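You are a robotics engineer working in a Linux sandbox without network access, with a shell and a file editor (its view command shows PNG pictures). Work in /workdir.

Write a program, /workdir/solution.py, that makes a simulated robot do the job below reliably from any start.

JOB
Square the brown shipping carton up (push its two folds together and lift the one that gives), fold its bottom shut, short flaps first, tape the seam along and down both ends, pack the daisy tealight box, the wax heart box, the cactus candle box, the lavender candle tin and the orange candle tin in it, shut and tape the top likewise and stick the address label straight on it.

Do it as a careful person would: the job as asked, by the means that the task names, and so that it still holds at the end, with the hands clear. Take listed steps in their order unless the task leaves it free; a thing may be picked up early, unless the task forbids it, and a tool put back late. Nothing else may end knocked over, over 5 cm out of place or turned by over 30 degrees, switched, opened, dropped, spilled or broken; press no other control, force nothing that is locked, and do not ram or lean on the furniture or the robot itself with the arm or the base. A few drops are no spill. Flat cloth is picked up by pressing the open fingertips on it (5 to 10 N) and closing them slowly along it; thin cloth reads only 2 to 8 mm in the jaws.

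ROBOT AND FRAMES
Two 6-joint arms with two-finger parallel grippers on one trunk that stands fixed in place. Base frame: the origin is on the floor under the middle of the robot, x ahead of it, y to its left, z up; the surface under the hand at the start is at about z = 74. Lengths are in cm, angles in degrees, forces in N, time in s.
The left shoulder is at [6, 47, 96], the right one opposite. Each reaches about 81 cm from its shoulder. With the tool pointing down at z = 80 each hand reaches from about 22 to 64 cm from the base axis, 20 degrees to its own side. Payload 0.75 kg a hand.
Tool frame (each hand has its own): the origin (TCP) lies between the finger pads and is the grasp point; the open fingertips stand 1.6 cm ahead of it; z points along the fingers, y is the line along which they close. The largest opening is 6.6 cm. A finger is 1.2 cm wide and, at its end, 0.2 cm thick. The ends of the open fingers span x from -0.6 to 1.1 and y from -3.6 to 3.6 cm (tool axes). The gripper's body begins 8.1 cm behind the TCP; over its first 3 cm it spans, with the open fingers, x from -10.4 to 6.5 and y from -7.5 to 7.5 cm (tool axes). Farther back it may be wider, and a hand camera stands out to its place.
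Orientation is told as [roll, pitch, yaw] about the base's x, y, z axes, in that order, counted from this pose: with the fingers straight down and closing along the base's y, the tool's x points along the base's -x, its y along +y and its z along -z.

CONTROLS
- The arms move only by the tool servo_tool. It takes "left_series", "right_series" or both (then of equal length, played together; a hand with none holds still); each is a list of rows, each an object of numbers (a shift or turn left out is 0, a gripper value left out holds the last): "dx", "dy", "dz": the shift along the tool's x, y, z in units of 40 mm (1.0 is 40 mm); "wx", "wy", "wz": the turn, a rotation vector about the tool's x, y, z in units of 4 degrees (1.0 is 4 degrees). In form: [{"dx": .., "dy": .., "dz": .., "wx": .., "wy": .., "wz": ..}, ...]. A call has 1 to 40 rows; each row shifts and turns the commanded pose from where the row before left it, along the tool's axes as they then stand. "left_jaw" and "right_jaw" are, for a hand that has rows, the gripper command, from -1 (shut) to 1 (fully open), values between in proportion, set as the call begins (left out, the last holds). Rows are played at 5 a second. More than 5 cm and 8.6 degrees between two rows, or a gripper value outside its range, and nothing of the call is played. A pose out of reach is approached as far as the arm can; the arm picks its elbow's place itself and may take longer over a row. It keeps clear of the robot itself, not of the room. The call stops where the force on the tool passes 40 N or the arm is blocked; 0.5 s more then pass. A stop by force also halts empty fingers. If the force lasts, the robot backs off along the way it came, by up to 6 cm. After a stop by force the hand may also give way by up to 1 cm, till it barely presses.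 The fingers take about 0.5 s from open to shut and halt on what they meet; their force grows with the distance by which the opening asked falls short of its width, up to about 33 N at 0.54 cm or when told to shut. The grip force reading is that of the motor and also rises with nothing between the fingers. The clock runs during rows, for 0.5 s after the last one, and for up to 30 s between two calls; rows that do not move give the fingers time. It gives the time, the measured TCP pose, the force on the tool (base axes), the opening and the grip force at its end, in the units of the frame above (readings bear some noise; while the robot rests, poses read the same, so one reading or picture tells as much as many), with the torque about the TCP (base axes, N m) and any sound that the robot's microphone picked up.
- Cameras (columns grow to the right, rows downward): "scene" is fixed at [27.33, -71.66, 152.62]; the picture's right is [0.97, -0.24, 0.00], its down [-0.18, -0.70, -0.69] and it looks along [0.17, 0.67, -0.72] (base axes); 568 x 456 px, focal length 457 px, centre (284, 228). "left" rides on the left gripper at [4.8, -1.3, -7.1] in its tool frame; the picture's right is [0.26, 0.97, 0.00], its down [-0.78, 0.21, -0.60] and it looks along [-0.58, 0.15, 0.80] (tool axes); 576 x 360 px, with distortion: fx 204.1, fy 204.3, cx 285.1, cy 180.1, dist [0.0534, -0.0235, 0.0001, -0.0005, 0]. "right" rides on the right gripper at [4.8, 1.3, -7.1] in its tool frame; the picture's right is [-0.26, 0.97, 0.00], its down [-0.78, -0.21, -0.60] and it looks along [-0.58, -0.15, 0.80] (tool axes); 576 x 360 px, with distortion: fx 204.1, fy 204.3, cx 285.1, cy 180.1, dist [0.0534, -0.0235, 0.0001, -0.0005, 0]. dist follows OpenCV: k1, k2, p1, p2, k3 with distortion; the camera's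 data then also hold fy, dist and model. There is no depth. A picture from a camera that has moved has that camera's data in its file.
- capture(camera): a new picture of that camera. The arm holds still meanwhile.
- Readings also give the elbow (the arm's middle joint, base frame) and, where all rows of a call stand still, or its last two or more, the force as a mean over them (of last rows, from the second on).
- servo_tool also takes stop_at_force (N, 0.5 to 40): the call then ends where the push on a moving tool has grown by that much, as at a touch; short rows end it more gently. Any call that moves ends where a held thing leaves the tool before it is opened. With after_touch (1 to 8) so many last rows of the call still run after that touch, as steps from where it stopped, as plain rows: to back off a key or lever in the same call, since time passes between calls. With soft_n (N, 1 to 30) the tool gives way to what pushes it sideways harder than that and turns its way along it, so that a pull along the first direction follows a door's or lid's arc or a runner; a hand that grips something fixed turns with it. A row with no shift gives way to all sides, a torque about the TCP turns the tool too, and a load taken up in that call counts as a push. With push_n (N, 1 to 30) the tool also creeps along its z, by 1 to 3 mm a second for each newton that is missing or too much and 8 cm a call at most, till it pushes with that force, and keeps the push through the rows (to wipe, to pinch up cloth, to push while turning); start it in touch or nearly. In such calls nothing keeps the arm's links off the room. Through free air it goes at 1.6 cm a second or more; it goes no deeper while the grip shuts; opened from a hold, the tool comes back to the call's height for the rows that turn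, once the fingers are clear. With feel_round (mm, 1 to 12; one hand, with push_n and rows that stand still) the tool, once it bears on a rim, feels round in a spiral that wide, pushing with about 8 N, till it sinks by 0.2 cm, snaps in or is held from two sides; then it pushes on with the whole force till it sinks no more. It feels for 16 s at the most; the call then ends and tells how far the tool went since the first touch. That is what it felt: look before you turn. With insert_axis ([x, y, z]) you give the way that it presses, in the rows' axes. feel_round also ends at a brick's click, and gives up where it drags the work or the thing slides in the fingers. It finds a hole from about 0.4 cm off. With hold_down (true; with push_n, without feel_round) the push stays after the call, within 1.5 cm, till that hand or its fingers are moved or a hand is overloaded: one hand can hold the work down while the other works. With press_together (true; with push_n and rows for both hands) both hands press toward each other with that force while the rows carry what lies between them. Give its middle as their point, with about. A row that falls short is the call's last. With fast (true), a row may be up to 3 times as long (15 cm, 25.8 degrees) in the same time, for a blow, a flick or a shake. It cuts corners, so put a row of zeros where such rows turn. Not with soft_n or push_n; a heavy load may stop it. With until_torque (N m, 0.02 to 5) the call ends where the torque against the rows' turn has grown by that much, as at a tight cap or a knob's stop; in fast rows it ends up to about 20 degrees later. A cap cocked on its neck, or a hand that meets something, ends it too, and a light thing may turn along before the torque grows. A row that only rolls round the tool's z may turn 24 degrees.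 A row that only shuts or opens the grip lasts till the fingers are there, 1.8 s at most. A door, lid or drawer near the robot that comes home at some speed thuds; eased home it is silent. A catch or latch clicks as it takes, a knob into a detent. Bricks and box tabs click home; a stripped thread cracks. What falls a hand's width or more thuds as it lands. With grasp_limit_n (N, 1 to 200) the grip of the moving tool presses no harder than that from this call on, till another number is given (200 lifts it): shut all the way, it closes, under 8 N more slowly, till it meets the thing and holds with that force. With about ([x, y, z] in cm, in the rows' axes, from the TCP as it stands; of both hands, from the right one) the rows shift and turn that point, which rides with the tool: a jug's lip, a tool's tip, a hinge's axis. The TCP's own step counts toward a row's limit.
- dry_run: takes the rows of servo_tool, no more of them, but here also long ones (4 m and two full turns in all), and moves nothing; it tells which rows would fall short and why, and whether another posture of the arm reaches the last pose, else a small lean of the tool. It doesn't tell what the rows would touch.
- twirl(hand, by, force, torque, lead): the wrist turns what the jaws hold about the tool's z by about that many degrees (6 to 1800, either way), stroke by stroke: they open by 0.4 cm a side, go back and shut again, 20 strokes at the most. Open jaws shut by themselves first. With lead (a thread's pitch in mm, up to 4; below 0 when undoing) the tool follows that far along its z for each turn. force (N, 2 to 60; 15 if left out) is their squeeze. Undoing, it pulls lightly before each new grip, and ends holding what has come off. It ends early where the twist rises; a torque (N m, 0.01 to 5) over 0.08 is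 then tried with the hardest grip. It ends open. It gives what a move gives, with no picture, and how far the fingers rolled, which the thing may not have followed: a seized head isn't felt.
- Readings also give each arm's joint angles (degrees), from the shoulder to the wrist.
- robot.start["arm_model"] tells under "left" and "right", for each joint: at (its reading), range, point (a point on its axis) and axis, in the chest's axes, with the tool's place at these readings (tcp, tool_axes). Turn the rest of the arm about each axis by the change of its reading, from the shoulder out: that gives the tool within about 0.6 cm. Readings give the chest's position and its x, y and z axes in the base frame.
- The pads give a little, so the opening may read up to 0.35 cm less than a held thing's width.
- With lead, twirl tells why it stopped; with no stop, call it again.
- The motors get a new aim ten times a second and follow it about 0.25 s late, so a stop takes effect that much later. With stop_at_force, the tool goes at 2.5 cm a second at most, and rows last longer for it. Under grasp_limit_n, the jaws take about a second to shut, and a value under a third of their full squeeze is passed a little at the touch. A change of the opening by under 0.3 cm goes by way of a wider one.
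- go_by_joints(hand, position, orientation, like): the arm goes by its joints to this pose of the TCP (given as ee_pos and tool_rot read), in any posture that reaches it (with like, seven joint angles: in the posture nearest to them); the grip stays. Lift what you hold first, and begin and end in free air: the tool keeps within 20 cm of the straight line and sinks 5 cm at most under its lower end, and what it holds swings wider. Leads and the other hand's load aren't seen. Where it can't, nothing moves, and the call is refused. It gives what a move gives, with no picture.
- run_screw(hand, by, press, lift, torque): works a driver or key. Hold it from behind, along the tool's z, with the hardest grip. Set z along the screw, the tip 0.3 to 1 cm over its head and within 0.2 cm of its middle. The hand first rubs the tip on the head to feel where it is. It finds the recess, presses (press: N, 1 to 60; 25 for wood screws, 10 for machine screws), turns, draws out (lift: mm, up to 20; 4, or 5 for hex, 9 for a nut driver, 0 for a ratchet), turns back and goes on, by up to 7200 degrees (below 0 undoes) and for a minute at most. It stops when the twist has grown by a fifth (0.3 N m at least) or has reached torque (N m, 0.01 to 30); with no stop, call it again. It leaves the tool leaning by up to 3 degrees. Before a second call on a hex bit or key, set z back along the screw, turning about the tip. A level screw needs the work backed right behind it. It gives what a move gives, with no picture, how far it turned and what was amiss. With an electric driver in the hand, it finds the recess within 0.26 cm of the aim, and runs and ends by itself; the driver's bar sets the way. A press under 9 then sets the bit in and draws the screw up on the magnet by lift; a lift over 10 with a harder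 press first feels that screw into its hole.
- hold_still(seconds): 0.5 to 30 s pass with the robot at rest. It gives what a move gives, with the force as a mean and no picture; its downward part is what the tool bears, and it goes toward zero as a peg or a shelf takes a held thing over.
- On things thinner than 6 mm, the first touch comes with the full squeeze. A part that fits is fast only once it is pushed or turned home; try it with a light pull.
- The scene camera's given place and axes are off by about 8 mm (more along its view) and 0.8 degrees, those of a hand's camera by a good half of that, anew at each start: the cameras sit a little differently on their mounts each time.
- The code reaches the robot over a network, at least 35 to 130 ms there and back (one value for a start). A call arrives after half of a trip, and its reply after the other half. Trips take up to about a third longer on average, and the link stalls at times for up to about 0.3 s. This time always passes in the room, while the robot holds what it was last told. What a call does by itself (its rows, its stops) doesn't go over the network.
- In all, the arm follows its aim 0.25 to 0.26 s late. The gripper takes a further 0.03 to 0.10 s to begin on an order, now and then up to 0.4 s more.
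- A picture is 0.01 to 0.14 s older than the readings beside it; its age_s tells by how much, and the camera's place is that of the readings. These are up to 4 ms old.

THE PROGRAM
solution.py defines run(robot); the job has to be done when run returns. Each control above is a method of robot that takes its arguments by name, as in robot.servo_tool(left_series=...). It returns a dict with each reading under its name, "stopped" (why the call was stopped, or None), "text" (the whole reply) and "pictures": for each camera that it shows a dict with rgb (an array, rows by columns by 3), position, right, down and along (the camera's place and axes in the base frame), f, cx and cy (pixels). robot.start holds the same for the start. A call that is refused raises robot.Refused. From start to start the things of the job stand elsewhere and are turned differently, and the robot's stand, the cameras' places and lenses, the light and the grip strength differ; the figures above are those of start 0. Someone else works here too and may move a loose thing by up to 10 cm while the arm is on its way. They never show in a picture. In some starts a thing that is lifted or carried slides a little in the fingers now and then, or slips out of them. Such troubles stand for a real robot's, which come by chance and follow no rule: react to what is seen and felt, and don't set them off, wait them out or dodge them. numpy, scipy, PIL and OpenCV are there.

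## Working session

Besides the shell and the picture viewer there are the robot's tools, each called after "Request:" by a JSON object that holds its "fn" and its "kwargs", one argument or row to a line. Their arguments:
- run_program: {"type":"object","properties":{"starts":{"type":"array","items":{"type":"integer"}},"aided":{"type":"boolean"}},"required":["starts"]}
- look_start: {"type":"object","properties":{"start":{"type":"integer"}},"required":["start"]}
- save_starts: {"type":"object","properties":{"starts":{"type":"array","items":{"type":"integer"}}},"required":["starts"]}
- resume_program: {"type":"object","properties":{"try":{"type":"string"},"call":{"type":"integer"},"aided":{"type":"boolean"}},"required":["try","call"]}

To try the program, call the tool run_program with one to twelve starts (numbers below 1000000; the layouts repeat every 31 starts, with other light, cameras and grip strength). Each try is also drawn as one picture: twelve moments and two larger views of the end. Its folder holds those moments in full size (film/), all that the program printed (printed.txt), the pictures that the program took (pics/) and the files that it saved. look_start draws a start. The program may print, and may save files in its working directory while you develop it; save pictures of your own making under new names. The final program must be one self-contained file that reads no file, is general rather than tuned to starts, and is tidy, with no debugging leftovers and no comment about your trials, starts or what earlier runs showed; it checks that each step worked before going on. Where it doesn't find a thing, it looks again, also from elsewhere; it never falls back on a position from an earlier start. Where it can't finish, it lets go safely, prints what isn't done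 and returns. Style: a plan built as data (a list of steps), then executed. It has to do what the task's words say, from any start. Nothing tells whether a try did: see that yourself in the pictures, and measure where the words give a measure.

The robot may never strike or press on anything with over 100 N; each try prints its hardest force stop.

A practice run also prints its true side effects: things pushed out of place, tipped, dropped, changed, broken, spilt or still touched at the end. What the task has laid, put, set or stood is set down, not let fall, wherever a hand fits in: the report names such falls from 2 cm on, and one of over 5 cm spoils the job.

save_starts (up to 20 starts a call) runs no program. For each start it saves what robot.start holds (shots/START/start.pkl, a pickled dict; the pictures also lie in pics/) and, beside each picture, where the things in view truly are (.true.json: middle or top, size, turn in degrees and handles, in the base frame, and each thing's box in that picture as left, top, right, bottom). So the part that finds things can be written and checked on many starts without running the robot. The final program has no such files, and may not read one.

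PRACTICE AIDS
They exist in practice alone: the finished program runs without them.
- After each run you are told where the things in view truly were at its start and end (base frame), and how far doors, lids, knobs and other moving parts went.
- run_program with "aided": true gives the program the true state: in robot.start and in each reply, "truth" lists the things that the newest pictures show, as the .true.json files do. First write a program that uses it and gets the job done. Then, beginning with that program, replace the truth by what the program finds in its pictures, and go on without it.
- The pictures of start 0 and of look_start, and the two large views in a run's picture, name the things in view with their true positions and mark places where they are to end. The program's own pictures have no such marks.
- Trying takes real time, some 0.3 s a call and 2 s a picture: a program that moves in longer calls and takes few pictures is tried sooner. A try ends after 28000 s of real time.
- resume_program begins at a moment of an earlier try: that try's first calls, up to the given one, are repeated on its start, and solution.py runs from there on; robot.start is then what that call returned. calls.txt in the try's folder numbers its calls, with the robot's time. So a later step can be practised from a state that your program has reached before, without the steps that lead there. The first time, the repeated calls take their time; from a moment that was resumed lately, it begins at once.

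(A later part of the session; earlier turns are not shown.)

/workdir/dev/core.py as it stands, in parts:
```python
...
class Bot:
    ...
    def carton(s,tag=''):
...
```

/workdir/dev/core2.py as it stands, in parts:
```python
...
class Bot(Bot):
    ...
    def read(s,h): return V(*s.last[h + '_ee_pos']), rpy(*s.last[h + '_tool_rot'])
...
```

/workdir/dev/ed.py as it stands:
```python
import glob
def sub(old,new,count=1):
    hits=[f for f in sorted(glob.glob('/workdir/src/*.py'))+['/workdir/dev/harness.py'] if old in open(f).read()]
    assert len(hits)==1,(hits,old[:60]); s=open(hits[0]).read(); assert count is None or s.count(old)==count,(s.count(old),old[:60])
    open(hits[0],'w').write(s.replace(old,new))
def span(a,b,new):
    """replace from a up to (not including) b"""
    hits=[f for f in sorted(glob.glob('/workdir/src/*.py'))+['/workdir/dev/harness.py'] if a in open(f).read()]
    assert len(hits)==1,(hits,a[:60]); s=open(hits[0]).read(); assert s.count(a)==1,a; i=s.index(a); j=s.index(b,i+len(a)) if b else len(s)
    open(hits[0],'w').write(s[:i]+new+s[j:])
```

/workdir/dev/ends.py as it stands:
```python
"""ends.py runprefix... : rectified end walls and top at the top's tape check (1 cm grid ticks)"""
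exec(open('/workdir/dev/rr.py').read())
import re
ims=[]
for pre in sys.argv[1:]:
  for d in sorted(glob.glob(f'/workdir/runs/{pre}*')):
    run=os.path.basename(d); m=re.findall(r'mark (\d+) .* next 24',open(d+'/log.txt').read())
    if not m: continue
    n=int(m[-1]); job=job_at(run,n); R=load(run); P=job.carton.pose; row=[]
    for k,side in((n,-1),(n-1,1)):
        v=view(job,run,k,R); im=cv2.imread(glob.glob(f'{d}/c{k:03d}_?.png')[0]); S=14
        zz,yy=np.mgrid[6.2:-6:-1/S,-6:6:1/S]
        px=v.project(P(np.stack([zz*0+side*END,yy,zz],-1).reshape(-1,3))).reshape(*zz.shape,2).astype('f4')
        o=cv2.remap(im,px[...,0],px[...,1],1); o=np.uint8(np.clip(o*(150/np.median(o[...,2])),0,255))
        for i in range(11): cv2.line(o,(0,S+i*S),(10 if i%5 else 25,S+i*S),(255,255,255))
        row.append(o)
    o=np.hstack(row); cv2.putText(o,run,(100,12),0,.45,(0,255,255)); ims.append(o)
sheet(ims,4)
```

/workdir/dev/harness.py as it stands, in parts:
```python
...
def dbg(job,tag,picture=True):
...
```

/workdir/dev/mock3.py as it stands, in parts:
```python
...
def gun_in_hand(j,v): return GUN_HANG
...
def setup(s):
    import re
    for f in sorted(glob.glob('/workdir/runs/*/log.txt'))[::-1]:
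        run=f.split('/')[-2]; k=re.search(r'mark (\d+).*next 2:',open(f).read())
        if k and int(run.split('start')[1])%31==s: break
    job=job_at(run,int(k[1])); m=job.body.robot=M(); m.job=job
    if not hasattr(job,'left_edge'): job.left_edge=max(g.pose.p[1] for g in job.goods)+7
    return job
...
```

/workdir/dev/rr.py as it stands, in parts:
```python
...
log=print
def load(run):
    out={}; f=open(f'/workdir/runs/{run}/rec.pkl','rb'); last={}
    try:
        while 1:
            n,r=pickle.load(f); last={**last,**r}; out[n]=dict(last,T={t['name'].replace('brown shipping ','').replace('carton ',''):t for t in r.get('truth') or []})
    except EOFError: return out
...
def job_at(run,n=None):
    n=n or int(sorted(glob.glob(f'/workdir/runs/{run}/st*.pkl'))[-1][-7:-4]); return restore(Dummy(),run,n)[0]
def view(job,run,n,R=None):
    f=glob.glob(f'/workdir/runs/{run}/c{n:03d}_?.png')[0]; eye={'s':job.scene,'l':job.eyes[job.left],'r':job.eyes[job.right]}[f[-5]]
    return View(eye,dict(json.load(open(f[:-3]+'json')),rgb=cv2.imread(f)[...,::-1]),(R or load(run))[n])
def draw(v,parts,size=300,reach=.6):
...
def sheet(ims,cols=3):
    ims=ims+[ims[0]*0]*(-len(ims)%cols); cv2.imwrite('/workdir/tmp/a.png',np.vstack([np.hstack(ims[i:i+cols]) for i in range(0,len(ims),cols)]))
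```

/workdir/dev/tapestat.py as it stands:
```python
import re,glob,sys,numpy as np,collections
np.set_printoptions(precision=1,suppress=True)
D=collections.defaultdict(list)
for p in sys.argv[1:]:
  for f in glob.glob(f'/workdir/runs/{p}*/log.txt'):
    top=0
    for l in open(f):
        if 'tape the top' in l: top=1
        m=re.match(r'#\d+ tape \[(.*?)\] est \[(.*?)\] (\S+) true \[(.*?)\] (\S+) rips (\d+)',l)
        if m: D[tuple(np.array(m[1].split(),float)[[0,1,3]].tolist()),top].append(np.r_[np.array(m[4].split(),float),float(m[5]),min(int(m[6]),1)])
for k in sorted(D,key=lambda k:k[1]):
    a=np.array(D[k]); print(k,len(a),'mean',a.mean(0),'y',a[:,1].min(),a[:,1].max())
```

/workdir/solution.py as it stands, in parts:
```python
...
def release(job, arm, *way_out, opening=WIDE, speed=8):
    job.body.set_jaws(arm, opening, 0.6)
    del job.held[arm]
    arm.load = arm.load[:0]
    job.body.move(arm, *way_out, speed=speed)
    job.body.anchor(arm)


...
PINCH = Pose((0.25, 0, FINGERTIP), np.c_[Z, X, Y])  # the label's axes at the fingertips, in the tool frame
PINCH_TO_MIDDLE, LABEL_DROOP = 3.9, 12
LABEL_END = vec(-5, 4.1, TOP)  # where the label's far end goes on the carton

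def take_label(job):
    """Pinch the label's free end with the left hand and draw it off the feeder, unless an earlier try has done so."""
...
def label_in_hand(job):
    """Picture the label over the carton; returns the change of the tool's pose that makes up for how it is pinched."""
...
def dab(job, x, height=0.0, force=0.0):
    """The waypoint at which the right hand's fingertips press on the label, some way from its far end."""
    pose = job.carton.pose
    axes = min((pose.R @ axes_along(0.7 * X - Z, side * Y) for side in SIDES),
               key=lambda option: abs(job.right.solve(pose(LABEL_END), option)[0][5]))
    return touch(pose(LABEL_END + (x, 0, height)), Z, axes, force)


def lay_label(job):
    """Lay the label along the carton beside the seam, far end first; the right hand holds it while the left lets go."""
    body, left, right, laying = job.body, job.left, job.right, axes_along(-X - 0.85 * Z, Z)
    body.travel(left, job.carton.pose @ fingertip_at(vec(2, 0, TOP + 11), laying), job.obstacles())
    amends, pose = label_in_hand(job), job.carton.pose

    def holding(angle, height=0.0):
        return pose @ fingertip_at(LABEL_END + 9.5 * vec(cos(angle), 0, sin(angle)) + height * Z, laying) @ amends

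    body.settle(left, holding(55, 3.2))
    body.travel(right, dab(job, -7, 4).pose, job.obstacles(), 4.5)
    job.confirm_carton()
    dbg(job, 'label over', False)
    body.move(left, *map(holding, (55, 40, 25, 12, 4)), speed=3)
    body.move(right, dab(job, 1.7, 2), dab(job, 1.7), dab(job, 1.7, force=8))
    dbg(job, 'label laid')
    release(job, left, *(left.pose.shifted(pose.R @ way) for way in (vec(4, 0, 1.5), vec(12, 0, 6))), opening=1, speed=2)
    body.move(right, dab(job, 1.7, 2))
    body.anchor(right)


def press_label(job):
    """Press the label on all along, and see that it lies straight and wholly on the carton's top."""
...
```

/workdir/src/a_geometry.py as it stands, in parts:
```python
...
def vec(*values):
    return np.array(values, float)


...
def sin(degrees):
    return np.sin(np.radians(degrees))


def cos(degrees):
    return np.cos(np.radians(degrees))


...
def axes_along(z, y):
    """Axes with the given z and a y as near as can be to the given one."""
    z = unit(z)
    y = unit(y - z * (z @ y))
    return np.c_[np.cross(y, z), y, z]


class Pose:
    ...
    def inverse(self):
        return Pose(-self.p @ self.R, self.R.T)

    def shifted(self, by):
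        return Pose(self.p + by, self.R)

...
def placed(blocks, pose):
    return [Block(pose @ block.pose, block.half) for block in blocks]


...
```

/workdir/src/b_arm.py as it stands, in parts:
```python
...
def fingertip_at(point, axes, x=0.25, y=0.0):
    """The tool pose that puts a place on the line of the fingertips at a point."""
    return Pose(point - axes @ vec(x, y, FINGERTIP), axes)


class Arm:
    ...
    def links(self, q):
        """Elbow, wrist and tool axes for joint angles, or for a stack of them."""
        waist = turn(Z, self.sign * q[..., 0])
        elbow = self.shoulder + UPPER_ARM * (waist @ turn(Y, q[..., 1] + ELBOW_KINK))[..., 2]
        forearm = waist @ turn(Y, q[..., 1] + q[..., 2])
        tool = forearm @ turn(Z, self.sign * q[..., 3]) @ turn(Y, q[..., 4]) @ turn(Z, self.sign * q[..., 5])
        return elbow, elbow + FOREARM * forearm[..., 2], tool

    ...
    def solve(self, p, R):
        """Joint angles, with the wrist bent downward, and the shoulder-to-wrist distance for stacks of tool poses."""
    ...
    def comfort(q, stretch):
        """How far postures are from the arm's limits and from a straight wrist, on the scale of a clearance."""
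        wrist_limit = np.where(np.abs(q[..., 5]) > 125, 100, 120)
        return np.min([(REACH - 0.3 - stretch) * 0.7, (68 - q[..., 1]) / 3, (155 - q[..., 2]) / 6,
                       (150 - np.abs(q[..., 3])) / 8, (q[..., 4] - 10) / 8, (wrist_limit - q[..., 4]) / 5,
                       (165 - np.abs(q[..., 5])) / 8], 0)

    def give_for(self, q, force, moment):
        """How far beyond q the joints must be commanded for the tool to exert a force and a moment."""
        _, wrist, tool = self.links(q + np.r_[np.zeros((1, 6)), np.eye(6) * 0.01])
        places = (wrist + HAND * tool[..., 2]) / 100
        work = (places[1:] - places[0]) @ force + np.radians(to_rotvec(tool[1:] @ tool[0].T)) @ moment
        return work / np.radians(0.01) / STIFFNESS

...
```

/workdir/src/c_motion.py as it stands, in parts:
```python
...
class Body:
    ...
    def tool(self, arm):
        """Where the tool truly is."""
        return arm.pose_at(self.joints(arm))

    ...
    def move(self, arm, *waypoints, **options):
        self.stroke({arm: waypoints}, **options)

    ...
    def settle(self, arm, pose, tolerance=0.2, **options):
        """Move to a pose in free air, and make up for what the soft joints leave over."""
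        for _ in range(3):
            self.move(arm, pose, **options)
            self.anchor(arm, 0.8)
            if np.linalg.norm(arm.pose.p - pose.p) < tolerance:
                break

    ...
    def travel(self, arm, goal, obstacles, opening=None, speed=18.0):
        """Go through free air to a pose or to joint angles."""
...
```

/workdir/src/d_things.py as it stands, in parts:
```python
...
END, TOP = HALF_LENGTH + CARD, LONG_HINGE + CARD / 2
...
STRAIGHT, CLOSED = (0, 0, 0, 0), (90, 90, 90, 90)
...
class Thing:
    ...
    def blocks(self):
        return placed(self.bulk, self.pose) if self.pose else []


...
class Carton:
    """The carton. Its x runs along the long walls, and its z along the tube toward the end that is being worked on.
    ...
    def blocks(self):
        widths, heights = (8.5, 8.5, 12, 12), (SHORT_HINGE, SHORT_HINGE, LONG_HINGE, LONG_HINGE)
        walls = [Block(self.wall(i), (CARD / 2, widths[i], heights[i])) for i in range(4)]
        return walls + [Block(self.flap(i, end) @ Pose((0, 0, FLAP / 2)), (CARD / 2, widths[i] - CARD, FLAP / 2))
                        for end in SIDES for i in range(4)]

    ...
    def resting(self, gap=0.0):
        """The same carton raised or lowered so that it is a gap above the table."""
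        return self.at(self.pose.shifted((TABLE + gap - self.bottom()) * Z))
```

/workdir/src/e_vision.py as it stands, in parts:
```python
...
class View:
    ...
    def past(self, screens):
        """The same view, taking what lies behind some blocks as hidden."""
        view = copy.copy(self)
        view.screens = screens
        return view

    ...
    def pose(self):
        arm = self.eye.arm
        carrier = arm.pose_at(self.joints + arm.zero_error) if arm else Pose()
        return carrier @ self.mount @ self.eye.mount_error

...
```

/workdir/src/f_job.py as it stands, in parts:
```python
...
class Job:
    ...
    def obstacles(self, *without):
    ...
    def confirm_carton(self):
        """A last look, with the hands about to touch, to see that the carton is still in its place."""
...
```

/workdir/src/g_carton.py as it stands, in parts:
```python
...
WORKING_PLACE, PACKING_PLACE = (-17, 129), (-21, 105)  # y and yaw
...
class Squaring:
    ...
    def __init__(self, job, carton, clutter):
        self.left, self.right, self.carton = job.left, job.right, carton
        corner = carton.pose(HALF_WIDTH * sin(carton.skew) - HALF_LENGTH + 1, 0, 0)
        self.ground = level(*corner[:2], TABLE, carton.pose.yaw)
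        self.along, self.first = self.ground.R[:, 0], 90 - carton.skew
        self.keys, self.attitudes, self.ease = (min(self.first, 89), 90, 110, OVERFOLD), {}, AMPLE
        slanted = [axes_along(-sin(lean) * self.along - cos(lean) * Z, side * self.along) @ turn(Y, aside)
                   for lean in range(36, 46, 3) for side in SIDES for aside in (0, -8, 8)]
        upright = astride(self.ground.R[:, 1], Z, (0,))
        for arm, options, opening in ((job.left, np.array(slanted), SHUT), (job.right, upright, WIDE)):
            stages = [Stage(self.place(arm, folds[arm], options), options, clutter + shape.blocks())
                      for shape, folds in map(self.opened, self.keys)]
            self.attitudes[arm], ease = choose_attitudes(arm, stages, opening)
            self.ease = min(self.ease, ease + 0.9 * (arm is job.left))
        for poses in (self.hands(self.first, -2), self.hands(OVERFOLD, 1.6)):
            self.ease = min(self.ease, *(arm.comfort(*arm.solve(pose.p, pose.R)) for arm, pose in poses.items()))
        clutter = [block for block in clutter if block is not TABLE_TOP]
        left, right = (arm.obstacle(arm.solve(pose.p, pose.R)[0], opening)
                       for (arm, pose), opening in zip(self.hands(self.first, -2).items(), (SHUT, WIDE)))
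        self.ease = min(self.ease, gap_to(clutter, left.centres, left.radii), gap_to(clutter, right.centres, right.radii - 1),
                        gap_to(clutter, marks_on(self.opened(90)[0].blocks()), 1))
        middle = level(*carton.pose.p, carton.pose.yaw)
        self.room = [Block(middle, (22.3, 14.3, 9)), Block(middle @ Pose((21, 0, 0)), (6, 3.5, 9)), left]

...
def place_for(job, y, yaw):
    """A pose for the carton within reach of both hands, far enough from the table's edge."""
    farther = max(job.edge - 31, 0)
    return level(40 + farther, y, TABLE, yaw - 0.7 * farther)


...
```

```bash
cd /workdir && cat > tmp/t2.py <<'E'
__name__='x'
exec(open('/workdir/dev/mock3.py').read())
for s in range(31):
    job=setup(s)
    for g in job.goods: g.pose=None
    job.carton=Carton(place_for(job,*WORKING_PLACE),0.,CLOSED,CLOSED,True).resting()
    rec=[]; op=job.body.play
    def play(tracks,*a,**k):
        for arm,t in tracks.items():
            if arm is job.left:
                q=np.array([x[0] for x in t]); e,w,_=arm.links(q); st=np.linalg.norm(w-arm.shoulder,axis=1); c=arm.comfort(q,st); i=c.argmin()
                if c[i]<0.3: rec.append((traceback.extract_stack()[-3].name if traceback.extract_stack()[-2].name=='travel' else traceback.extract_stack()[-4].name,float(c[i].round(1)),q[i].round().astype(int).tolist(),float(st[i].round(1))))
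        return op(tracks,*a,**k)
    job.body.play=play
    try:
        take_label(job); lay_label(job); press_label(job); r=''
    except Trouble as e: r=str(e)
    if rec or r: print(s,round(job.feeder.pose.yaw - (job.homes[job.label][-1] @ PINCH).yaw),r,rec)
E
python3 tmp/t2.py
```

```text
3 -6  [('settle', -0.2, [71, 57, 30, -28, 51, -57], 59.8), ('lay_label', -0.1, [71, 56, 31, -28, 50, -57], 59.7)]
5 6  [('release', 0.3, [71, 31, 92, -49, 12, -29], 46.2)]
10 0  [('settle', 0.2, [70, 53, 36, -21, 44, -63], 59.2)]
12 0  [('settle', 0.3, [70, 53, 37, -21, 44, -62], 59.1)]
13 -6  [('settle', -0.1, [72, 56, 31, -29, 50, -56], 59.7), ('lay_label', -0.1, [72, 56, 32, -29, 49, -55], 59.6)]
18 0  [('settle', 0.3, [70, 53, 37, -21, 44, -62], 59.1)]
20 -12 the left arm does not reach [ 35.4 -18.7  96.4] (joints [ 74.  66.  11. -33.  63. -57.]) []
27 0  [('settle', 0.2, [70, 54, 35, -20, 45, -63], 59.3), ('lay_label', 0.2, [70, 54, 36, -21, 44, -62], 59.2)]
28 0  [('settle', 0.3, [69, 53, 36, -20, 44, -64], 59.1)]
30 0  [('settle', 0.3, [69, 53, 37, -20, 44, -63], 59.1)]
```

```bash
cd /workdir && cat > tmp/e.py <<'E'
exec(open('/workdir/dev/ed.py').read())
sub('''    def give_for(self, q, force, moment):''','''    def comfort_at(self, pose):
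        return self.comfort(*self.solve(pose.p, pose.R))

    def give_for(self, q, force, moment):''')
sub('''*(arm.comfort(*arm.solve(pose.p, pose.R)) for arm, pose in poses.items()))''','''*(arm.comfort_at(pose) for arm, pose in poses.items()))''')
span('''    body, left, right, laying = job.body''','''    body.move(right, dab(job, 1.7, 2), dab(job, 1.7), dab(job, 1.7, force=8))''','''    body, left, right = job.body, job.left, job.right

    def laying(point, pitch):
        return job.carton.pose @ fingertip_at(point, axes_along(-cos(pitch) * X - sin(pitch) * Z, Z))

    def holding(pitch, angle, height=0.0):
        return laying(LABEL_END + 9.5 * vec(cos(angle), 0, sin(angle)) + height * Z, pitch) @ amends

    body.travel(left, laying(vec(2, 0, TOP + 11), 40), job.obstacles())
    amends = label_in_hand(job)
    pitch = max((40, 35, 30), key=lambda option: min(left.comfort_at(holding(option, option + 15, 3.2)), 0.6))
    body.settle(left, holding(pitch, pitch + 15, 3.2))
    body.travel(right, dab(job, -7, 4).pose, job.obstacles(), 4.5)
    job.confirm_carton()
    dbg(job, 'label over', False)
    body.move(left, *(holding(pitch, angle) for angle in np.linspace(pitch + 15, 4, 5)), speed=3)
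''')
sub('LABEL_END = vec(-5, 4.1, TOP)','LABEL_END = vec(-4, 4.1, TOP)')
E
python3 tmp/e.py; python3 tmp/t2.py; cat src/h_tape.py; python3 dev/ends.py 082
```

```text
# ---------------------------------------------------------------------------------------------------------------------
# Taping
# ---------------------------------------------------------------------------------------------------------------------

ROLLER, ROLLER_RADIUS = vec(23.55, -3.35, 0), 1.1
GUN_WEIGHT, GUN_MIDDLE = 2.8, vec(11.5, 1.5, 0)
GUN_BALLS = np.array([(x, 0, 0, 1.7) for x in (-4.5, -2, 0.5, 3, 5.5)]
                     + [(13.2 + 3 * cos(angle), 2.55 + 3 * sin(angle), 0, 3.2) for angle in range(0, 360, 45)]
                     + [(x, y, 1.6 * side, 1.4) for side in SIDES for x, y in (ROLLER[:2], (21.5, -1.8), (19, -1.5))])
GUN_HANG = Pose((4.7, -0.1, -0.95), axes_along(vec(sin(51), 0, -cos(51)), -Y))  # sunk until its handle meets the hand
GRIP_STIFFNESS = 0.7  # N m per degree

GUN_CANT = 3.5  # sideways, so that the push on the roller keeps the handle against the hand
GUN_DRIFT = (-0.6, -1.6, -2.0)  # how far beside the seam the roller is aimed for that: first end, top, second end

# The tape's way. For each point: x and z on the carton, the way that the surface faces there, the gun's lean, and the
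# forces that press the roller on and pull it along.
BEFORE_THE_FIRST_END = (-END - 2.5, 2.2, -90, -55)
ON_THE_FIRST_END = (-END, 0.45, -90, -58, 4, 0)
UP_THE_FIRST_END = (-END, 2, -90, -60, 4, 2)
ROUND_THE_FIRST_END = [(-END, 4.3, -90, -58, 4, 1.5), (-END, TOP + 1.2, -90, -50, 3, 2),
                       (-11.4, TOP + 0.5, 0, -36, 0, 2.5), (-11.2, TOP, 0, -22, 7, 2)]
ALONG_THE_SEAM = [(x, TOP, 0, -15, 9, 0.7) for x in (-8.6, -5.3, -2, 1.2, 4.4, 7.6, 10.6)]
ROUND_THE_SECOND_END = [(11.2, TOP, 0, 0, 6, 0.7), (11.6, TOP, 0, 30, 3, 0.7), (END + 0.3, TOP, 45, 44, 0, 1),
                        (END + 0.4, 3.8, 90, 57, 0, 0), (END + 0.3, 1.9, 90, 66, 0, 0)]
ON_THE_SECOND_END = (END, 1.9, 90, 66, 5, 0)
DOWN_THE_SECOND_END = (END, 1.2, 90, 65, 6.5, 0.7)
SECOND_TRIES = ((1.5, 0), (2, -1.3), (2, 1.3), (4, 0))  # how much harder, and how far to the side
CUTTING_LEANS = (-40, -48, -52, -56, -60)


def roller_at(carton, grip, x, z, facing, lean, push=0.0, pull=0.0):
    """The waypoint at which the gun's roller bears on the carton."""
    outward, onward = carton.R @ turn(Y, facing)[:, 2], carton.R @ turn(Y, facing)[:, 0]
    axes = carton.R @ turn(Y, lean) @ turn(X, -GUN_CANT) @ np.c_[-Z, -X, Y]
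    gun = Pose(carton(x, np.interp(facing, (-90, 0, 90), GUN_DRIFT), z) + ROLLER_RADIUS * outward - axes @ ROLLER, axes)
    tool, force = gun @ grip, pull * onward - push * outward
    moment = np.cross(gun(ROLLER) - tool.p, force) / 100
    return Press(Pose(tool.p, turn(axes[:, 2], moment @ axes[:, 2] / GRIP_STIFFNESS) @ tool.R), force + GUN_WEIGHT * Z,
                 moment + np.cross(gun(GUN_MIDDLE) - tool.p, GUN_WEIGHT * Z) / 100)


def way_to_handle(gun, tilt, swing):
    """Tool poses from above the lying gun down to its handle. Going up, they tilt so that the gun stays about level."""
    return [gun.pose @ Pose((4.5, 0, height - 0.7), turn(Z, swing) @ turn(Y, -tilt - 1.7 * height) @ turn(X, 180))
            for height in (10, 4, 0)]


def take_gun(job):
    body, right, gun = job.body, job.right, job.gun

    def merit(slant):
        places, attitudes = map(np.array, zip(*((pose.p, pose.R) for pose in way_to_handle(gun, *slant))))
        ease = body.ease(right, places, attitudes, job.obstacles(gun, TABLE_TOP), 5)[0]
        return min(ease.min(), 0.8) + min(slant[0] / 50, slant[0] / 15 - 0.4) - abs(slant[1]) / 25

    slant = max(lattice(range(-10, 36, 5), range(-15, 16, 5)), key=merit)
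    log('   gun tilt', slant, round(merit(slant) - slant[0] / 50 + abs(slant[1]) / 25, 1))
    hover_over(job, right, gun, way_to_handle(gun, *slant)[0], 5)
    above, near, grasp = way = way_to_handle(gun, *slant)
    body.settle(right, near)
    job.confirm(gun, right)
    body.settle(right, grasp, 0.3)
    body.set_jaws(right, 0, 0.6)
    if not 1.7 < body.width(right) < 2.7:
        body.set_jaws(right, 5)
        raise Trouble("the hand has missed the tape gun's handle")
    job.held[right] = gun
    job.homes.setdefault(gun, way)
    right.load = np.c_[GUN_HANG.local(GUN_BALLS[:, :3]), GUN_BALLS[:, 3]]
    body.move(right, near, above)
    dbg(job, ('hang',), False)
    for limit in (14, 200):  # a light grip lets the gun sink until its handle rests against the hand
        body.set_jaws(right, 0, 1, grasp_limit_n=limit)
        dbg(job, ('hang',), False)
    right.opening = body.width(right)
    body.anchor(right)


def gun_in_hand(job, views):
    """The tool's pose on the gun, if the pictures show it hanging as it should."""
    tool = job.body.tool(job.right)

    def grip(x):
        return GUN_HANG @ Pose(x[:3], from_rotvec(x[3:]))

    def model(x):
        return [(placed(blocks, tool @ grip(x).inverse()), paint) for blocks, paint in job.gun.parts]

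    x = refine([view.past(job.carton.blocks()) for view in views], model, (0.4, 0.1, 0.4, 1, 5, 1), (1.5, 1, 0.6, 0.4))[0]
    log('   in hand', x)
    return grip(x) if abs(x[4]) < 9 else None


def bring_gun_up(job):
    """Bring the gun before the carton's first end; returns the tool's pose on it."""
    body, right = job.body, job.right
    body.travel(right, roller_at(job.carton.pose, GUN_HANG, *BEFORE_THE_FIRST_END).pose, job.obstacles())
    views = job.look(job.left, right)
    job.carton = find_carton(views, job.carton) or job.carton
    if grip := gun_in_hand(job, views):
        return grip
    raise Trouble("the tape gun sits askew in the hand")


class Strip:
    """A strip of tape that is being laid. Tape that comes off the roll is heard to rip, about every 2.6 cm."""

    def __init__(self, job, grip):
        self.job, self.grip, self.point = job, grip, BEFORE_THE_FIRST_END
        self.harder = self.aside = 0.0

    def guide(self, *points):
        seam = self.job.carton.pose @ Pose(self.aside * Y)
        self.job.body.move(self.job.right, *(roller_at(seam, self.grip, *point) for point in points), speed=3, turn_rate=15)
        dbg(self.job, ('tape', self.grip, (*points[-1], self.aside)), False)

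    def roll(self, *points):
        """Tells whether tape has come off the roll on the way. It may part only at the very ends of the strip."""
        body, right, roller = self.job.body, self.job.right, self.grip.local(ROLLER)
        self.guide(*((*place, push + self.harder * (push > 3), pull) for *place, push, pull in points))
        if "snap" in body.heard and points[-1][1] > 2.5:
            raise Trouble("the tape has parted")
        if np.linalg.norm(body.tool(right)(roller) - right.pose(roller)) > 3.2:
            raise Trouble("the tape gun has not followed the carton")
        self.point = points[-1]
        return "rip" in body.heard

    def stick(self, point):
        """Roll to a point; if the tape does not take, lift the roller and set it down again. Tells whether it took."""
        if self.roll(point):
            return True
        (x, z, facing, lean, push, pull), aimed = point, self.aside
        for harder, aside in SECOND_TRIES:
            self.harder, self.aside, z = harder, aimed + aside, z + 0.3 * abs(sin(facing))
            if self.roll((x + sin(facing), z + cos(facing), facing, lean, 0, pull), (x, z, facing, lean, push, pull)):
                return True
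        return False

    def run(self, points):
        if not all(map(self.stick, points)):
            raise Trouble("the tape does not take on the seam")

    def cut(self):
        """Tip the gun back until its blade parts the tape."""
        x, z, facing, *_ = self.point
        for push, lean in itertools.product((4.5, 7), CUTTING_LEANS):
            if "snap" in self.job.body.heard:
                return
            self.guide((x, z, facing, facing + lean, push + self.harder / 2, 1))
        raise Trouble("the blade does not cut the tape")

    def finish(self):
        """Cut the tape, if the gun has got past the first corner, and lift the gun clear of the carton."""
        body, (x, z, facing, *_) = self.job.body, self.point
        if body.width(self.job.right) < 1:
            return
        if x < 1 - END:
            x, facing = -END, -90
        else:
            self.cut()
        out = x + 2 * sin(facing)
        way = [(out, z + 0.5 + 2 * cos(facing), facing, max(facing - 52, -55)), (out, 9, facing, 20 * sin(facing))]
        body.move(self.job.right, *(roller_at(self.job.carton.pose, self.grip, *point) for point in way))
        body.anchor(self.job.right)


def hold_beside_seam(job):
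    """Shift the left hand out of the gun's way, to hold the carton down beside the seam."""
    body, left, pose = job.body, job.left, job.carton.pose
    gun_lane = Block(pose @ Pose((10, 6, 30)), (40, 10, 24))
    spot = pose(4, -6.3, TOP)
    ease, q = body.ease(left, touching(spot + 1.5 * Z, Z, ATTITUDES), ATTITUDES, job.obstacles() + [gun_lane], SHUT)
    axes = ATTITUDES[(np.minimum(ease, 1) - np.abs(q - left.q).max(1) / 150).argmax()]
    log('   beside', ease.max().round(1), angle_between(axes, left.pose.R).round())
    body.move(left, left.pose.shifted(2.5 * Z))
    body.anchor(left)
    body.set_jaws(left, SHUT)
    body.settle(left, touch(spot + 1.5 * Z, Z, axes).pose, 0.4)
    body.move(left, touch(spot, Z, axes), touch(spot, Z, axes, 13), speed=2)


def tape_seam(job):
    """One strip of tape: up the first end, along the seam, down the second end, and cut."""
    take_gun(job)
    strip = Strip(job, bring_gun_up(job))
    try:
        job.body.settle(job.right, roller_at(job.carton.pose, strip.grip, -END - 1.5, *ON_THE_FIRST_END[1:4]).pose, 0.3)
        dbg(job, ('tape', strip.grip, 'ready'))
        if not strip.stick(ON_THE_FIRST_END):
            raise Trouble("the tape does not take on the end wall")
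        strip.roll(UP_THE_FIRST_END)
        strip.roll(*ROUND_THE_FIRST_END)
        strip.harder = 0
        strip.run(ALONG_THE_SEAM[:3])
        hold_beside_seam(job)
        strip.run(ALONG_THE_SEAM[3:])
        strip.roll(*ROUND_THE_SECOND_END)
        strip.stick(ON_THE_SECOND_END)
        strip.roll(DOWN_THE_SECOND_END)
        dbg(job, 'far wall')
    finally:
        strip.finish()
        job.body.move(job.left, job.left.pose.shifted(8 * Z))
        job.body.anchor(job.left)


def put_back(job, arm):
    """Set what a hand holds down where it was picked up."""
    way = job.homes[job.held[arm]]
    job.body.travel(arm, way[0], job.obstacles())
    job.body.move(arm, *way[1:], speed=4)
    release(job, arm, *way[-2::-1])


def return_gun(job):
    """Lay the gun down where it lay at first, also if it has been lost on the way."""
    for _ in range(3):
        if job.right in job.held:
            put_back(job, job.right)
        job.find(job.gun, job.look(job.right))
        if np.linalg.norm(way_to_handle(job.gun, 0, 0)[-1].p - job.homes[job.gun][-1].p) < 3:
            return
        take_gun(job)
    raise Trouble("the tape gun does not stay in its place")


TAPE_ENDS = [(lattice((side * END,), (0,), (3.8, 3, 2.2, 1.4)), side * X) for side in SIDES]  # points and normal
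TAPE_SEAM = [(lattice(side * np.linspace(1, 11, 6), (0,), (TOP,)), Z) for side in SIDES]


def taped(views, carton, points, normal):
    """For points on the line of the seam, whether some view shows another colour there than on either side."""
    strips = carton(points[:, None] + np.outer((-1.2, 0, 1.2, -5, -4, 4, 5), Y))
    contrast = np.zeros(len(points))
    for view in views:
        if unit(carton.local(view.pose.p) - points.mean(0)) @ normal > 0.2:
            pixels = view.project(strips)
            colours = sample(view.saturation, pixels, 0) * np.exp(1j * np.radians(sample(view.hue, pixels, 0)))
            apart = np.abs(colours[:, :3].mean(1, keepdims=True) - colours[:, 3:]).min(1)
            contrast = np.maximum(contrast, apart * ~sample(view.hidden, pixels, 0, 1).any(1))
    log('   taped', contrast) if contrast.min() < 0.06 < contrast.max() * 2 else None
    return contrast > 0.04


def check_tape(job):
    """See that the tape lies along the seam and down both ends."""
    job.carton, views = replace(job.carton, upper=CLOSED), []
    for swerve in (0, 50, 50):
        for arm in job.body.arms:
            job.face(arm, job.carton.pose(-arm.sign * END, 0, 3), 14, swerve, 2 * job.carton.pose.R @ vec(-arm.sign, 0, 1))
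        views += job.look(*job.body.arms)
        job.carton = find_carton(views, job.carton) or job.carton
        if all([taped(views, job.carton.pose, *line).mean() > 0.7 for line in TAPE_ENDS + TAPE_SEAM]):
            job.carton = replace(job.carton, taped=True)
            return
    raise Trouble("the tape does not lie all along the seam and down both ends")

Traceback (most recent call last):
  File "/workdir/tmp/t2.py", line 16, in <module>
    take_label(job); lay_label(job); press_label(job); r=''
                     ~~~~~~~~~^^^^^
  File "/workdir/src/i_goods.py", line 310, in lay_label
    release(job, left, *(left.pose.shifted(pose.R @ way) for way in (vec(4, 0, 1.5), vec(12, 0, 6))), opening=1, speed=2)
    ~~~~~~~^^^^^^^^^^^^^^^^^^^^^^^^^^^^^^^^^^^^^^^^^^^^^^^^^^^^^^^^^^^^^^^^^^^^^^^^^^^^^^^^^^^^^^^^^^^^^^^^^^^^^^^^^^^^^^
  File "/workdir/src/i_goods.py", line 310, in <genexpr>
    release(job, left, *(left.pose.shifted(pose.R @ way) for way in (vec(4, 0, 1.5), vec(12, 0, 6))), opening=1, speed=2)
                                           ^^^^
NameError: name 'pose' is not defined. Did you mean: 'Pose'?
```

View /workdir/tmp/a.png

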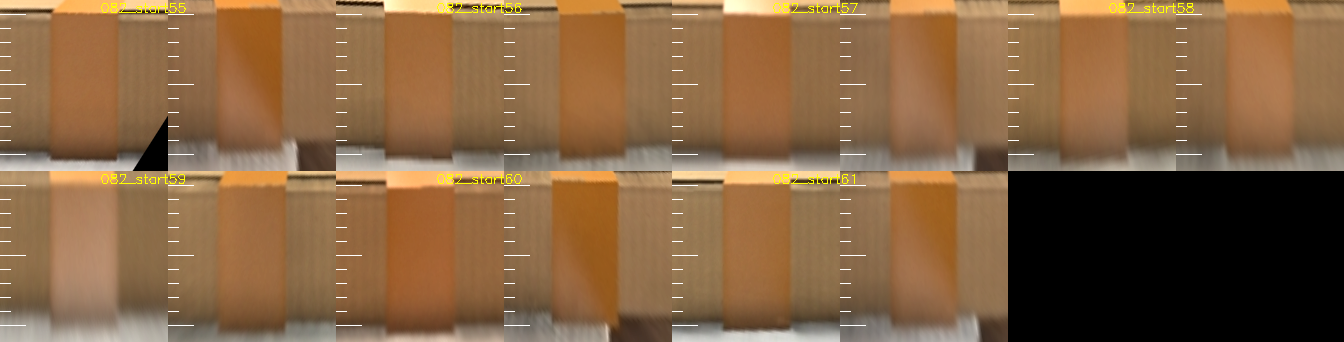

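```bash
cd /workdir && cat > tmp/e.py <<'E'
exec(open('/workdir/dev/ed.py').read())
sub('''    release(job, left, *(left.pose.shifted(pose.R @ way) for way in (vec(4, 0, 1.5), vec(12, 0, 6))), opening=1, speed=2)''','''    way_out = [left.pose.shifted(job.carton.pose.R @ way) for way in (vec(4, 0, 1.5), vec(12, 0, 6))]
    release(job, left, *way_out, opening=1, speed=2)''')
E
python3 tmp/e.py; python3 tmp/t2.py; grep -v "^   find\|^   carton" runs/082_start55/log.txt | awk '/next 21/,/next 24/' | cut -c1-150 | head -60; python3 dev/tapestat.py 082_start5{5,6,7,8,9} 082_start6{0,1}
```

```text
5 6  [('release', 0.2, [71, 32, 91, -53, 11, -24], 46.4)]
== mark 605 t=1196.8 cpu=73 next 21: tape the top
   gun tilt [15.  0.] 0.8
#612 hang [-1.   0.4 -0.6] [ 0. -3.  0.] 24.6
#613 hang [-1.   0.5 -0.6] [ 0. -4.  1.] 15.4
#614 hang [-0.9  0.5 -0.6] [-1. -3.  0.] 25.0
   in hand [-0.17 -0.06 -0.66  0.38  3.18 -0.65]
#620 tape ready est [-15.1  -0.9   0.5] -58 true [-14.5  -0.7  -0.8] -55 rips 0   d=[ 0.4 -0.1 -0. ] dyaw=0
#621 tape [-12.4   0.4 -90.  -58.    4.    0.    0. ] est [-13.4  -0.6   1. ] -58 true [-13.1  -0.5  -0.7] -54 rips 1  
  TEXT 622 ['heard: snap, rip']
#622 tape [-12.4   2.  -90.  -60.    4.    2.    0. ] est [-13.3  -0.5   2.9] -61 true [-13.1  -0.3   0.5] -54 rips 1 SNAP 
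#623 tape [-11.2   5.2   0.  -22.    7.    2.    0. ] est [-12.4  -1.5   6.9] -20 true [-12.2  -0.5   5.9] -18 rips 3  
#624 tape [ -8.6   5.2   0.  -15.    9.    0.7   0. ] est [-11.6  -1.4   6.9] -10 true [-12.4  -0.5   5.8] -6 rips 0  
#625 tape [ -8.6   5.2   0.  -15.   10.5   0.7   0. ] est [-9.1 -1.2  7.1] -13 true [-8.  -0.6  6.4] -15 rips 1  
#626 tape [ -5.3   5.2   0.  -15.   10.5   0.7   0. ] est [-5.6 -1.2  6.3] -14 true [-3.4 -0.7  6.4] -19 rips 1  
#627 tape [ -2.    5.2   0.  -15.   10.5   0.7   0. ] est [-2.3 -1.1  6.4] -14 true [ 0.  -0.5  6.4] -20 rips 1  
   beside 1.7 6.0
#632 tape [  1.2   5.2   0.  -15.   10.5   0.7   0. ] est [ 0.9 -1.1  6.3] -14 true [ 3.3 -0.5  6.4] -20 rips 1  
#633 tape [  4.4   5.2   0.  -15.   10.5   0.7   0. ] est [ 4.1 -1.1  6.3] -14 true [ 6.5 -0.6  6.5] -20 rips 1  
#634 tape [  7.6   5.2   0.  -15.   10.5   0.7   0. ] est [ 7.3 -1.   6.3] -14 true [ 9.6 -0.4  6.4] -20 rips 1  
#635 tape [ 10.6   5.2   0.  -15.   10.5   0.7   0. ] est [10.6 -0.6  6.1] -14 true [12.8  0.3  6.2] -19 rips 1  
#637 tape [12.6  1.9 90.  66.   0.   0.   0. ] est [13.6 -2.   2.2] 66 true [14.5 -1.2  0.1] 60 rips 0 SNAP 
  TEXT 638 ['heard: rip, snap, rip']
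#638 tape [12.4  1.9 90.  66.   6.5  0.   0. ] est [12.7 -1.6  2. ] 68 true [14.1 -0.5 -0.7] 60 rips 2 SNAP 
#639 tape [12.4  1.2 90.  65.   8.   0.7  0. ] est [12.7 -1.6  1.7] 66 true [14.  -0.6 -1. ] 58 rips 0  
#640 far wall d=[ 0.4 -0.1 -0. ] dyaw=0 tilt 90 lW 90 rW 90 B:?,?,?,? T:90,90,90,90 lag [ 0.3 -0.1  0.1] [ 0.2 -0.5  0.1]
#641 tape [12.4  1.2 90.  50.   5.2  1.   0. ] est [12.1 -1.5  1.5] 52 true [14.2 -0.3 -0.9] 44 rips 0 SNAP 
   state d=[ 0.4 -0.1 -0. ] dyaw=0 tilt 90 lW 90 rW 90 B:?,?,?,? T:90,90,90,90
== mark 643 t=1276.7 cpu=75 next 22: put the tape gun back
   state d=[ 0.4 -0.1 -0. ] dyaw=0 tilt 90 lW 90 rW 90 B:?,?,?,? T:90,90,90,90
== mark 649 t=1289.7 cpu=76 next 23: check the top's tape
   taped [0.   0.   0.   0.17]
   taped [0.   0.01 0.01 0.22]
   taped [0.01 0.01 0.01 0.16]
#666 !!TROUBLE the tape does not lie all along the seam and down both ends check_tape  d=[ 0.3 -0.3 -0. ] dyaw=1 tilt 90 lW 90 rW 90 B:?,?,?,? T:90,90
   flaps [1.5 0.6] [-33, -33, -33, -33] [0, 0, 0, 0]
#691 long before 6: 52 d=[ 0.3 -0.2 -0. ] dyaw=0 tilt 90 lW 90 rW 90 B:?,?,?,? T:90,90,90,90 lag [-1.  -0.2 -1.4] [ 0.   0.1 -0.1]
#694 long shut d=[ 0.3 -0.2 -0. ] dyaw=0 tilt 90 lW 90 rW 90 B:?,?,?,? T:90,90,90,90 lag [-0.2  0.   0.1] [-0.1 -0.3  0. ]
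   straddle 0.4 104.0
#699 straddled d=[ 0.3 -0.2 -0. ] dyaw=0 tilt 90 lW 90 rW 90 B:?,?,?,? T:90,90,90,90 lag [-0.1  0.1  0.1] [0. 0. 0.]
   state d=[ 0.3 -0.2 -0. ] dyaw=0 tilt 90 lW 90 rW 90 B:?,?,?,? T:90,90,90,90
== mark 699 t=1368.5 cpu=82 next 21: tape the top
   gun tilt [15.  0.] 0.8
#706 hang [-1.   0.5 -0.4] [-0. -4.  0.] 25.0
#707 hang [-1.   0.5 -0.4] [ 0. -4. -0.] 14.7
#708 hang [-0.9  0.5 -0.5] [-1. -4. -0.] 25.0
   in hand [-0.45 -0.05 -0.45 -0.07 -3.67 -0.01]
#716 tape ready est [-15.2  -0.9   1.1] -58 true [-14.7  -0.7   1. ] -58 rips 0  
#717 tape [-12.4   0.4 -90.  -58.    4.    0.    0. ] est [-13.3  -0.7   1.3] -58 true [-13.2   0.2   0.7] -56 rips 1  
#718 tape [-12.4   2.  -90.  -60.    4.    2.    0. ] est [-13.   -0.7   3.9] -61 true [-13.2   0.7   2.2] -56 rips 1  
#719 tape [-11.2   5.2   0.  -22.    7.    2.    0. ] est [-10.9  -1.2   6.4] -22 true [-10.1   0.4   6.4] -24 rips 1  
#720 tape [ -8.6   5.2   0.  -15.    9.    0.7   0. ] est [-9.  -1.2  6.3] -14 true [-7.9  0.9  6.4] -17 rips 1  
#721 tape [ -5.3   5.2   0.  -15.    9.    0.7   0. ] est [-5.7 -1.1  6.2] -14 true [-4.4  1.1  6.5] -17 rips 1  
#722 tape [ -2.    5.2   0.  -15.    9.    0.7   0. ] est [-2.4 -1.   6.2] -14 true [-1.   1.5  6.6] -17 rips 0  
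#723 tape [ -2.    5.2   0.  -15.   10.5   0.7   0. ] est [-2.5 -1.   6.3] -14 true [-1.3  0.6  6.5] -16 rips 1  
   beside 1.7 6.0
#728 tape [  1.2   5.2   0.  -15.   10.5   0.7   0. ] est [ 0.6 -1.   6. ] -14 true [2.1 0.8 6.4] -17 rips 1  
#729 tape [  4.4   5.2   0.  -15.   10.5   0.7   0. ] est [ 3.8 -0.8  5.9] -14 true [5.6 1.  6.5] -18 rips 1  
#730 tape [  7.6   5.2   0.  -15.   10.5   0.7   0. ] est [ 7.1 -0.9  5.9] -14 true [8.9 1.2 6.5] -18 rips 1  
#731 tape [ 10.6   5.2   0.  -15.   10.5   0.7   0. ] est [ 9.9 -0.5  5.7] -14 true [11.9  1.4  6.4] -19 rips 1  
#733 tape [12.6  1.9 90.  66.   0.   0.   0. ] est [13.5 -2.2  2.4] 66 true [14.9 -0.5  0.8] 60 rips 0  
((-12.4, 0.4, -58.0), 0) 7 mean [-13.4  -0.1   0.9 -56.9   1. ] y -0.6 0.6
((-12.4, 2.0, -60.0), 0) 7 mean [-13.3   0.1   2.2 -57.9   0.7] y -0.2 0.6
((-11.2, 5.2, -22.0), 0) 7 mean [-10.2  -0.7   6.5 -23.6   1. ] y -1.3 -0.1
((-8.6, 5.2, -15.0), 0) 7 mean [ -8.3  -0.3   6.4 -15.9   1. ] y -1.2 0.3
((-5.3, 5.2, -15.0), 0) 7 mean [ -5.   -0.2   6.5 -15.7   1. ] y -1.4 0.4
((-2.0, 5.2, -15.0), 0) 7 mean [ -1.7  -0.1   6.5 -15.7   1. ] y -1.2 0.5
((1.2, 5.2, -15.0), 0) 7 mean [  1.6  -0.2   6.5 -15.9   1. ] y -1.3 0.4
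((4.4, 5.2, -15.0), 0) 7 mean [  4.8  -0.1   6.5 -16.1   1. ] y -1.0 0.3
((7.6, 5.2, -15.0), 0) 7 mean [  7.9  -0.1   6.5 -16.    1. ] y -0.9 0.3
((10.6, 5.2, -15.0), 0) 7 mean [ 11.   -0.1   6.5 -16.    1. ] y -0.9 0.3
((12.6, 1.9, 66.0), 0) 7 mean [14.  -1.   1.7 63.3  0.1] y -1.8 -0.5
((12.4, 1.9, 66.0), 0) 7 mean [13.7 -0.6  1.1 62.9  0.9] y -1.4 0.1
((12.4, 1.2, 65.0), 0) 7 mean [13.7 -0.3  0.4 60.   0.6] y -1.1 0.3
((12.4, 1.2, 50.0), 0) 7 mean [13.8 -0.2  0.4 45.1  0. ] y -1.1 0.6
((12.4, 1.2, 42.0), 0) 7 mean [14.  -0.2  0.6 37.4  0. ] y -1.1 0.3
((12.4, 1.2, 38.0), 0) 3 mean [14.5  0.3  0.4 32.3  0. ] y 0.0 0.5
((12.4, 1.2, 34.0), 0) 1 mean [14.8  0.3  0.2 28.   0. ] y 0.3 0.3
((12.4, 2.2, 66.0), 0) 1 mean [13.9 -1.4  1.6 61.   0. ] y -1.4 -1.4
((12.4, 2.5, 66.0), 0) 1 mean [13.9 -2.9  1.5 60.   0. ] y -2.9 -2.9
((12.4, 2.8, 66.0), 0) 1 mean [13.9  0.   1.8 60.   1. ] y 0.0 0.0
((-12.4, 0.4, -58.0), 1) 8 mean [-13.4  -0.2   0.7 -56.4   1. ] y -0.7 0.3
((-12.4, 2.0, -60.0), 1) 8 mean [-13.4   0.4   2.2 -56.9   0.8] y -0.3 1.3
((-11.2, 5.2, -22.0), 1) 8 mean [-10.8  -0.2   6.3 -22.4   1. ] y -0.5 0.4
((-8.6, 5.2, -15.0), 1) 10 mean [ -9.1   0.1   6.3 -13.9   0.8] y -0.6 0.9
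((-5.3, 5.2, -15.0), 1) 8 mean [ -4.9   0.2   6.4 -16.4   1. ] y -0.7 1.1
((-2.0, 5.2, -15.0), 1) 9 mean [ -1.5   0.3   6.4 -16.3   0.9] y -0.5 1.5
((1.2, 5.2, -15.0), 1) 8 mean [  1.7   0.2   6.4 -16.6   1. ] y -0.5 1.0
((4.4, 5.2, -15.0), 1) 8 mean [  4.9   0.3   6.4 -16.6   1. ] y -0.6 1.0
((7.6, 5.2, -15.0), 1) 8 mean [  8.    0.4   6.4 -16.5   1. ] y -0.4 1.2
((10.6, 5.2, -15.0), 1) 8 mean [ 11.    0.5   6.4 -16.5   1. ] y -0.1 1.4
((12.6, 1.9, 66.0), 1) 8 mean [14.  -0.7  1.5 62.6  0. ] y -1.2 -0.1
((12.4, 1.9, 66.0), 1) 8 mean [13.8  0.4  0.8 61.8  0.8] y -0.9 2.3
((12.4, 1.2, 65.0), 1) 8 mean [13.8  0.4  0.1 59.   0.5] y -0.6 1.7
((12.4, 1.2, 50.0), 1) 7 mean [14.   0.4  0.3 44.4  0.3] y -0.6 1.8
((12.4, 2.2, 66.0), 1) 2 mean [14.2  1.9  0.8 58.5  0. ] y 1.6 2.1
((12.4, 2.5, 66.0), 1) 2 mean [14.4  0.7  1.1 57.5  1. ] y 0.5 0.9
((12.4, 1.2, 42.0), 1) 4 mean [14.   0.1  0.8 37.5  0. ] y -0.5 1.3
```

```bash
cd /workdir && sed -n 114,195p src/e_vision.py; cat > tmp/t2.py <<'E'
exec(open('/workdir/dev/rr.py').read())
import re
o=[]
for f in sorted(glob.glob('/workdir/runs/07[89]*/log.txt')+glob.glob('/workdir/runs/08[012]*/log.txt')):
    run=f.split('/')[-2]; t=open(f).read()
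    for m in re.finditer(r'in hand \[([^\]]*)\].*\n#(\d+) tape ready est \[([^\]]*)\] (\S+) true \[([^\]]*)\] (\S+)',t):
        x,e,tr=(np.array(m[i].split(),float) for i in(1,3,5)); o.append((run,int(m[2]),x[4].round(1),*(tr-e).round(1)))
a=np.array([r[2:] for r in o]); print(len(a),a.mean(0),a.std(0))
for r in o:
    if abs(r[-1]-a[:,-1].mean())>.5: print(*r)
pickle.dump(o,open('/workdir/tmp/gih.pkl','wb'))
E
python3 tmp/t2.py
```

```text
class Outline:
    """The marks on the outline of some blocks in a view, each matched with the nearby edge of their colour."""

    def __init__(self, view, blocks, paint, reach):
        self.view, camera = view, view.pose
        points = marks_on(blocks)
        directions = np.concatenate([edge_marks(block.half)[1] @ block.pose.R.T for block in blocks])
        across = unit(np.cross(directions, points - camera.p))
        probes = points + vec(-0.6, -0.03, 0.03, 0.6)[:, None, None] * across
        covered = np.any([block.pierced(camera.p, probes) for block in blocks], 0)
        outward = 1.0 * (covered[1] & ~covered[2:].any(0)) - (covered[2] & ~covered[:2].any(0))
        pixels = view.project(points)
        index = np.flatnonzero((outward != 0) & (sample(view.hidden, pixels, 0, 1) == 0) & view.in_sight(points))
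        points, pixels = points[index], pixels[index]
        normals = unit((view.project(points + 0.01 * directions[index]) - pixels)[:, ::-1] * (1, -1))
        scales = ((view.project(points + 0.01 * (outward[:, None] * across)[index]) - pixels) * normals).sum(1) * 100
        normals, scales = normals * np.sign(scales)[:, None], np.abs(scales)
        steps = np.linspace(-1, 1, 41) * np.maximum(reach * scales, 3)[:, None]
        line = pixels[:, None] + steps[..., None] * normals[:, None]
        blur = (np.maximum(steps[:, -1] / 12, 1.8)[:, None] * normals)[:, None]
        drop = sample(view.share_of(paint), line - blur) - sample(view.share_of(paint), line + blur)
        drop *= sample(view.hidden, line + blur, 0, 1) == 0
        best = (drop * (1 - 0.4 * np.abs(np.linspace(-1, 1, 41)))).argmax(1)
        peak = np.maximum(drop - 0.3, 0) * (np.abs(steps - steps[np.arange(len(best)), best, None])
                                            <= np.maximum(steps[:, -1:] / 8, 3))
        found = peak.max(1, initial=0) > 0.1
        edges = (line * peak[..., None]).sum(1)[found] / peak.sum(1)[found, None]
        self.expected = len(index)
        self.index, self.edges, self.gauge = index[found], edges, (normals / scales[:, None])[found]

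    def misfit(self, marks):
        return ((self.view.project(marks[self.index]) - self.edges) * self.gauge).sum(1)


def refine(views, model, spread, reaches=(2, 1.2, 0.7, 0.5)):
    """Fit outlines to the pictures. model(x) gives painted parts; x is thought to lie within about spread of zero.

    Returns x, its remaining uncertainty, and the share of the visible outline that was found where it should be.
    """
    x, spread = np.zeros(len(spread)), vec(*spread)
    for reach in reaches:
        outlines = [[Outline(view, blocks, paint, reach) for view in views] for blocks, paint in model(x * spread)]

        def misfit(guess):
            marks = [marks_on(blocks) for blocks, _ in model(guess * spread)]
            return np.concatenate([outline.misfit(points) for part, points in zip(outlines, marks) for outline in part])

        errors = misfit(x)
        slopes = np.array([(misfit(x + 0.01 * nudge) - errors) * 100 for nudge in np.eye(len(x))]).T
        step = np.zeros(len(x))
        for tolerance in reach * vec(1, 0.6, 0.4, 0.3, 0.3):
            weighted = slopes.T / (1 + ((errors + slopes @ step) / tolerance) ** 2) ** 2 / 0.3 ** 2
            certainty = weighted @ slopes + np.eye(len(x))
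            step = -np.linalg.solve(certainty, weighted @ errors + x)
        x = x + step
    matched = (np.abs(misfit(x)) < 0.35).sum() / max(sum(outline.expected for part in outlines for outline in part), 12)
    return x * spread, np.sqrt(np.diag(np.linalg.inv(certainty))) * spread, matched


def nudged(pose, x):
    """A pose shifted on the table by x[0] and x[1] and turned by x[2]."""
    return Pose(pose.p + (x[0], x[1], 0), turn(Z, x[2]) @ pose.R)


def around(point, span, step=1.2):
    ticks = np.arange(-span, span + 0.01, step)
    return point + lattice(ticks, ticks, (0,))


def find_thing(views, thing, spots):
    """The pose of a thing that stands near one of the spots, or None."""
    rough = search(views, thing.parts, spots, thing.yaws)
    x, doubt, matched = refine(views, lambda x: [(placed(blocks, nudged(rough, x)), paint) for blocks, paint in thing.parts],
                               (2, 2, 15 * (len(thing.yaws) > 1)))
    pose = nudged(rough, x)
    votes = [np.array([view.votes(paint, pose(core_of(blocks))) for view in views]) for blocks, paint in thing.parts]
    shown = np.mean([(part > 0).any(0).sum() / max(part.any(0).sum(), 0.6 * part.shape[1]) for part in votes])
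    log('   find', thing.name[:6], pose.p[:2].round(1), round(pose.yaw), doubt, round(matched, 2), round(shown, 2))
    return pose if matched > 0.45 and doubt[:2].max() < 0.35 and shown > 0.7 else None


def fit_carton(views, carton, span):
75 [-1.56  0.13  0.53 -0.06] [1.68 0.32 0.72 0.23]
082_start55 620 3.2 0.6 0.2 -1.3
```

```bash
cd /workdir && cat > tmp/t2.py <<'E'
exec(open('/workdir/dev/rr.py').read())
run='082_start55'; R=load(run); job=job_at(run,605); job.body.reading=R[618]
ns=sorted(int(f[-9:-6]) for f in glob.glob(f'/workdir/runs/{run}/c61[4-9]_?.png')); print(ns)
V=[view(job,run,n,R).past(job.carton.blocks()) for n in ns]; tool=job.body.tool(job.right)
g=gun_in_hand(job,V); parts=[(placed(b,tool@g.inverse()),p) for b,p in job.gun.parts]
for v in V: gun_in_hand(job,[v])
sheet([draw(v,parts) for v in V],2)
E
python3 tmp/t2.py
```

```text
[616, 617, 618]
   in hand [-0.17 -0.06 -0.66  0.38  3.18 -0.65]
   in hand [-0.17 -0.04 -0.63  0.4   3.33 -0.69]
   in hand [0. 0. 0. 0. 0. 0.]
   in hand [-0.01 -0.01 -0.03  0.01  0.3  -0.04]
```

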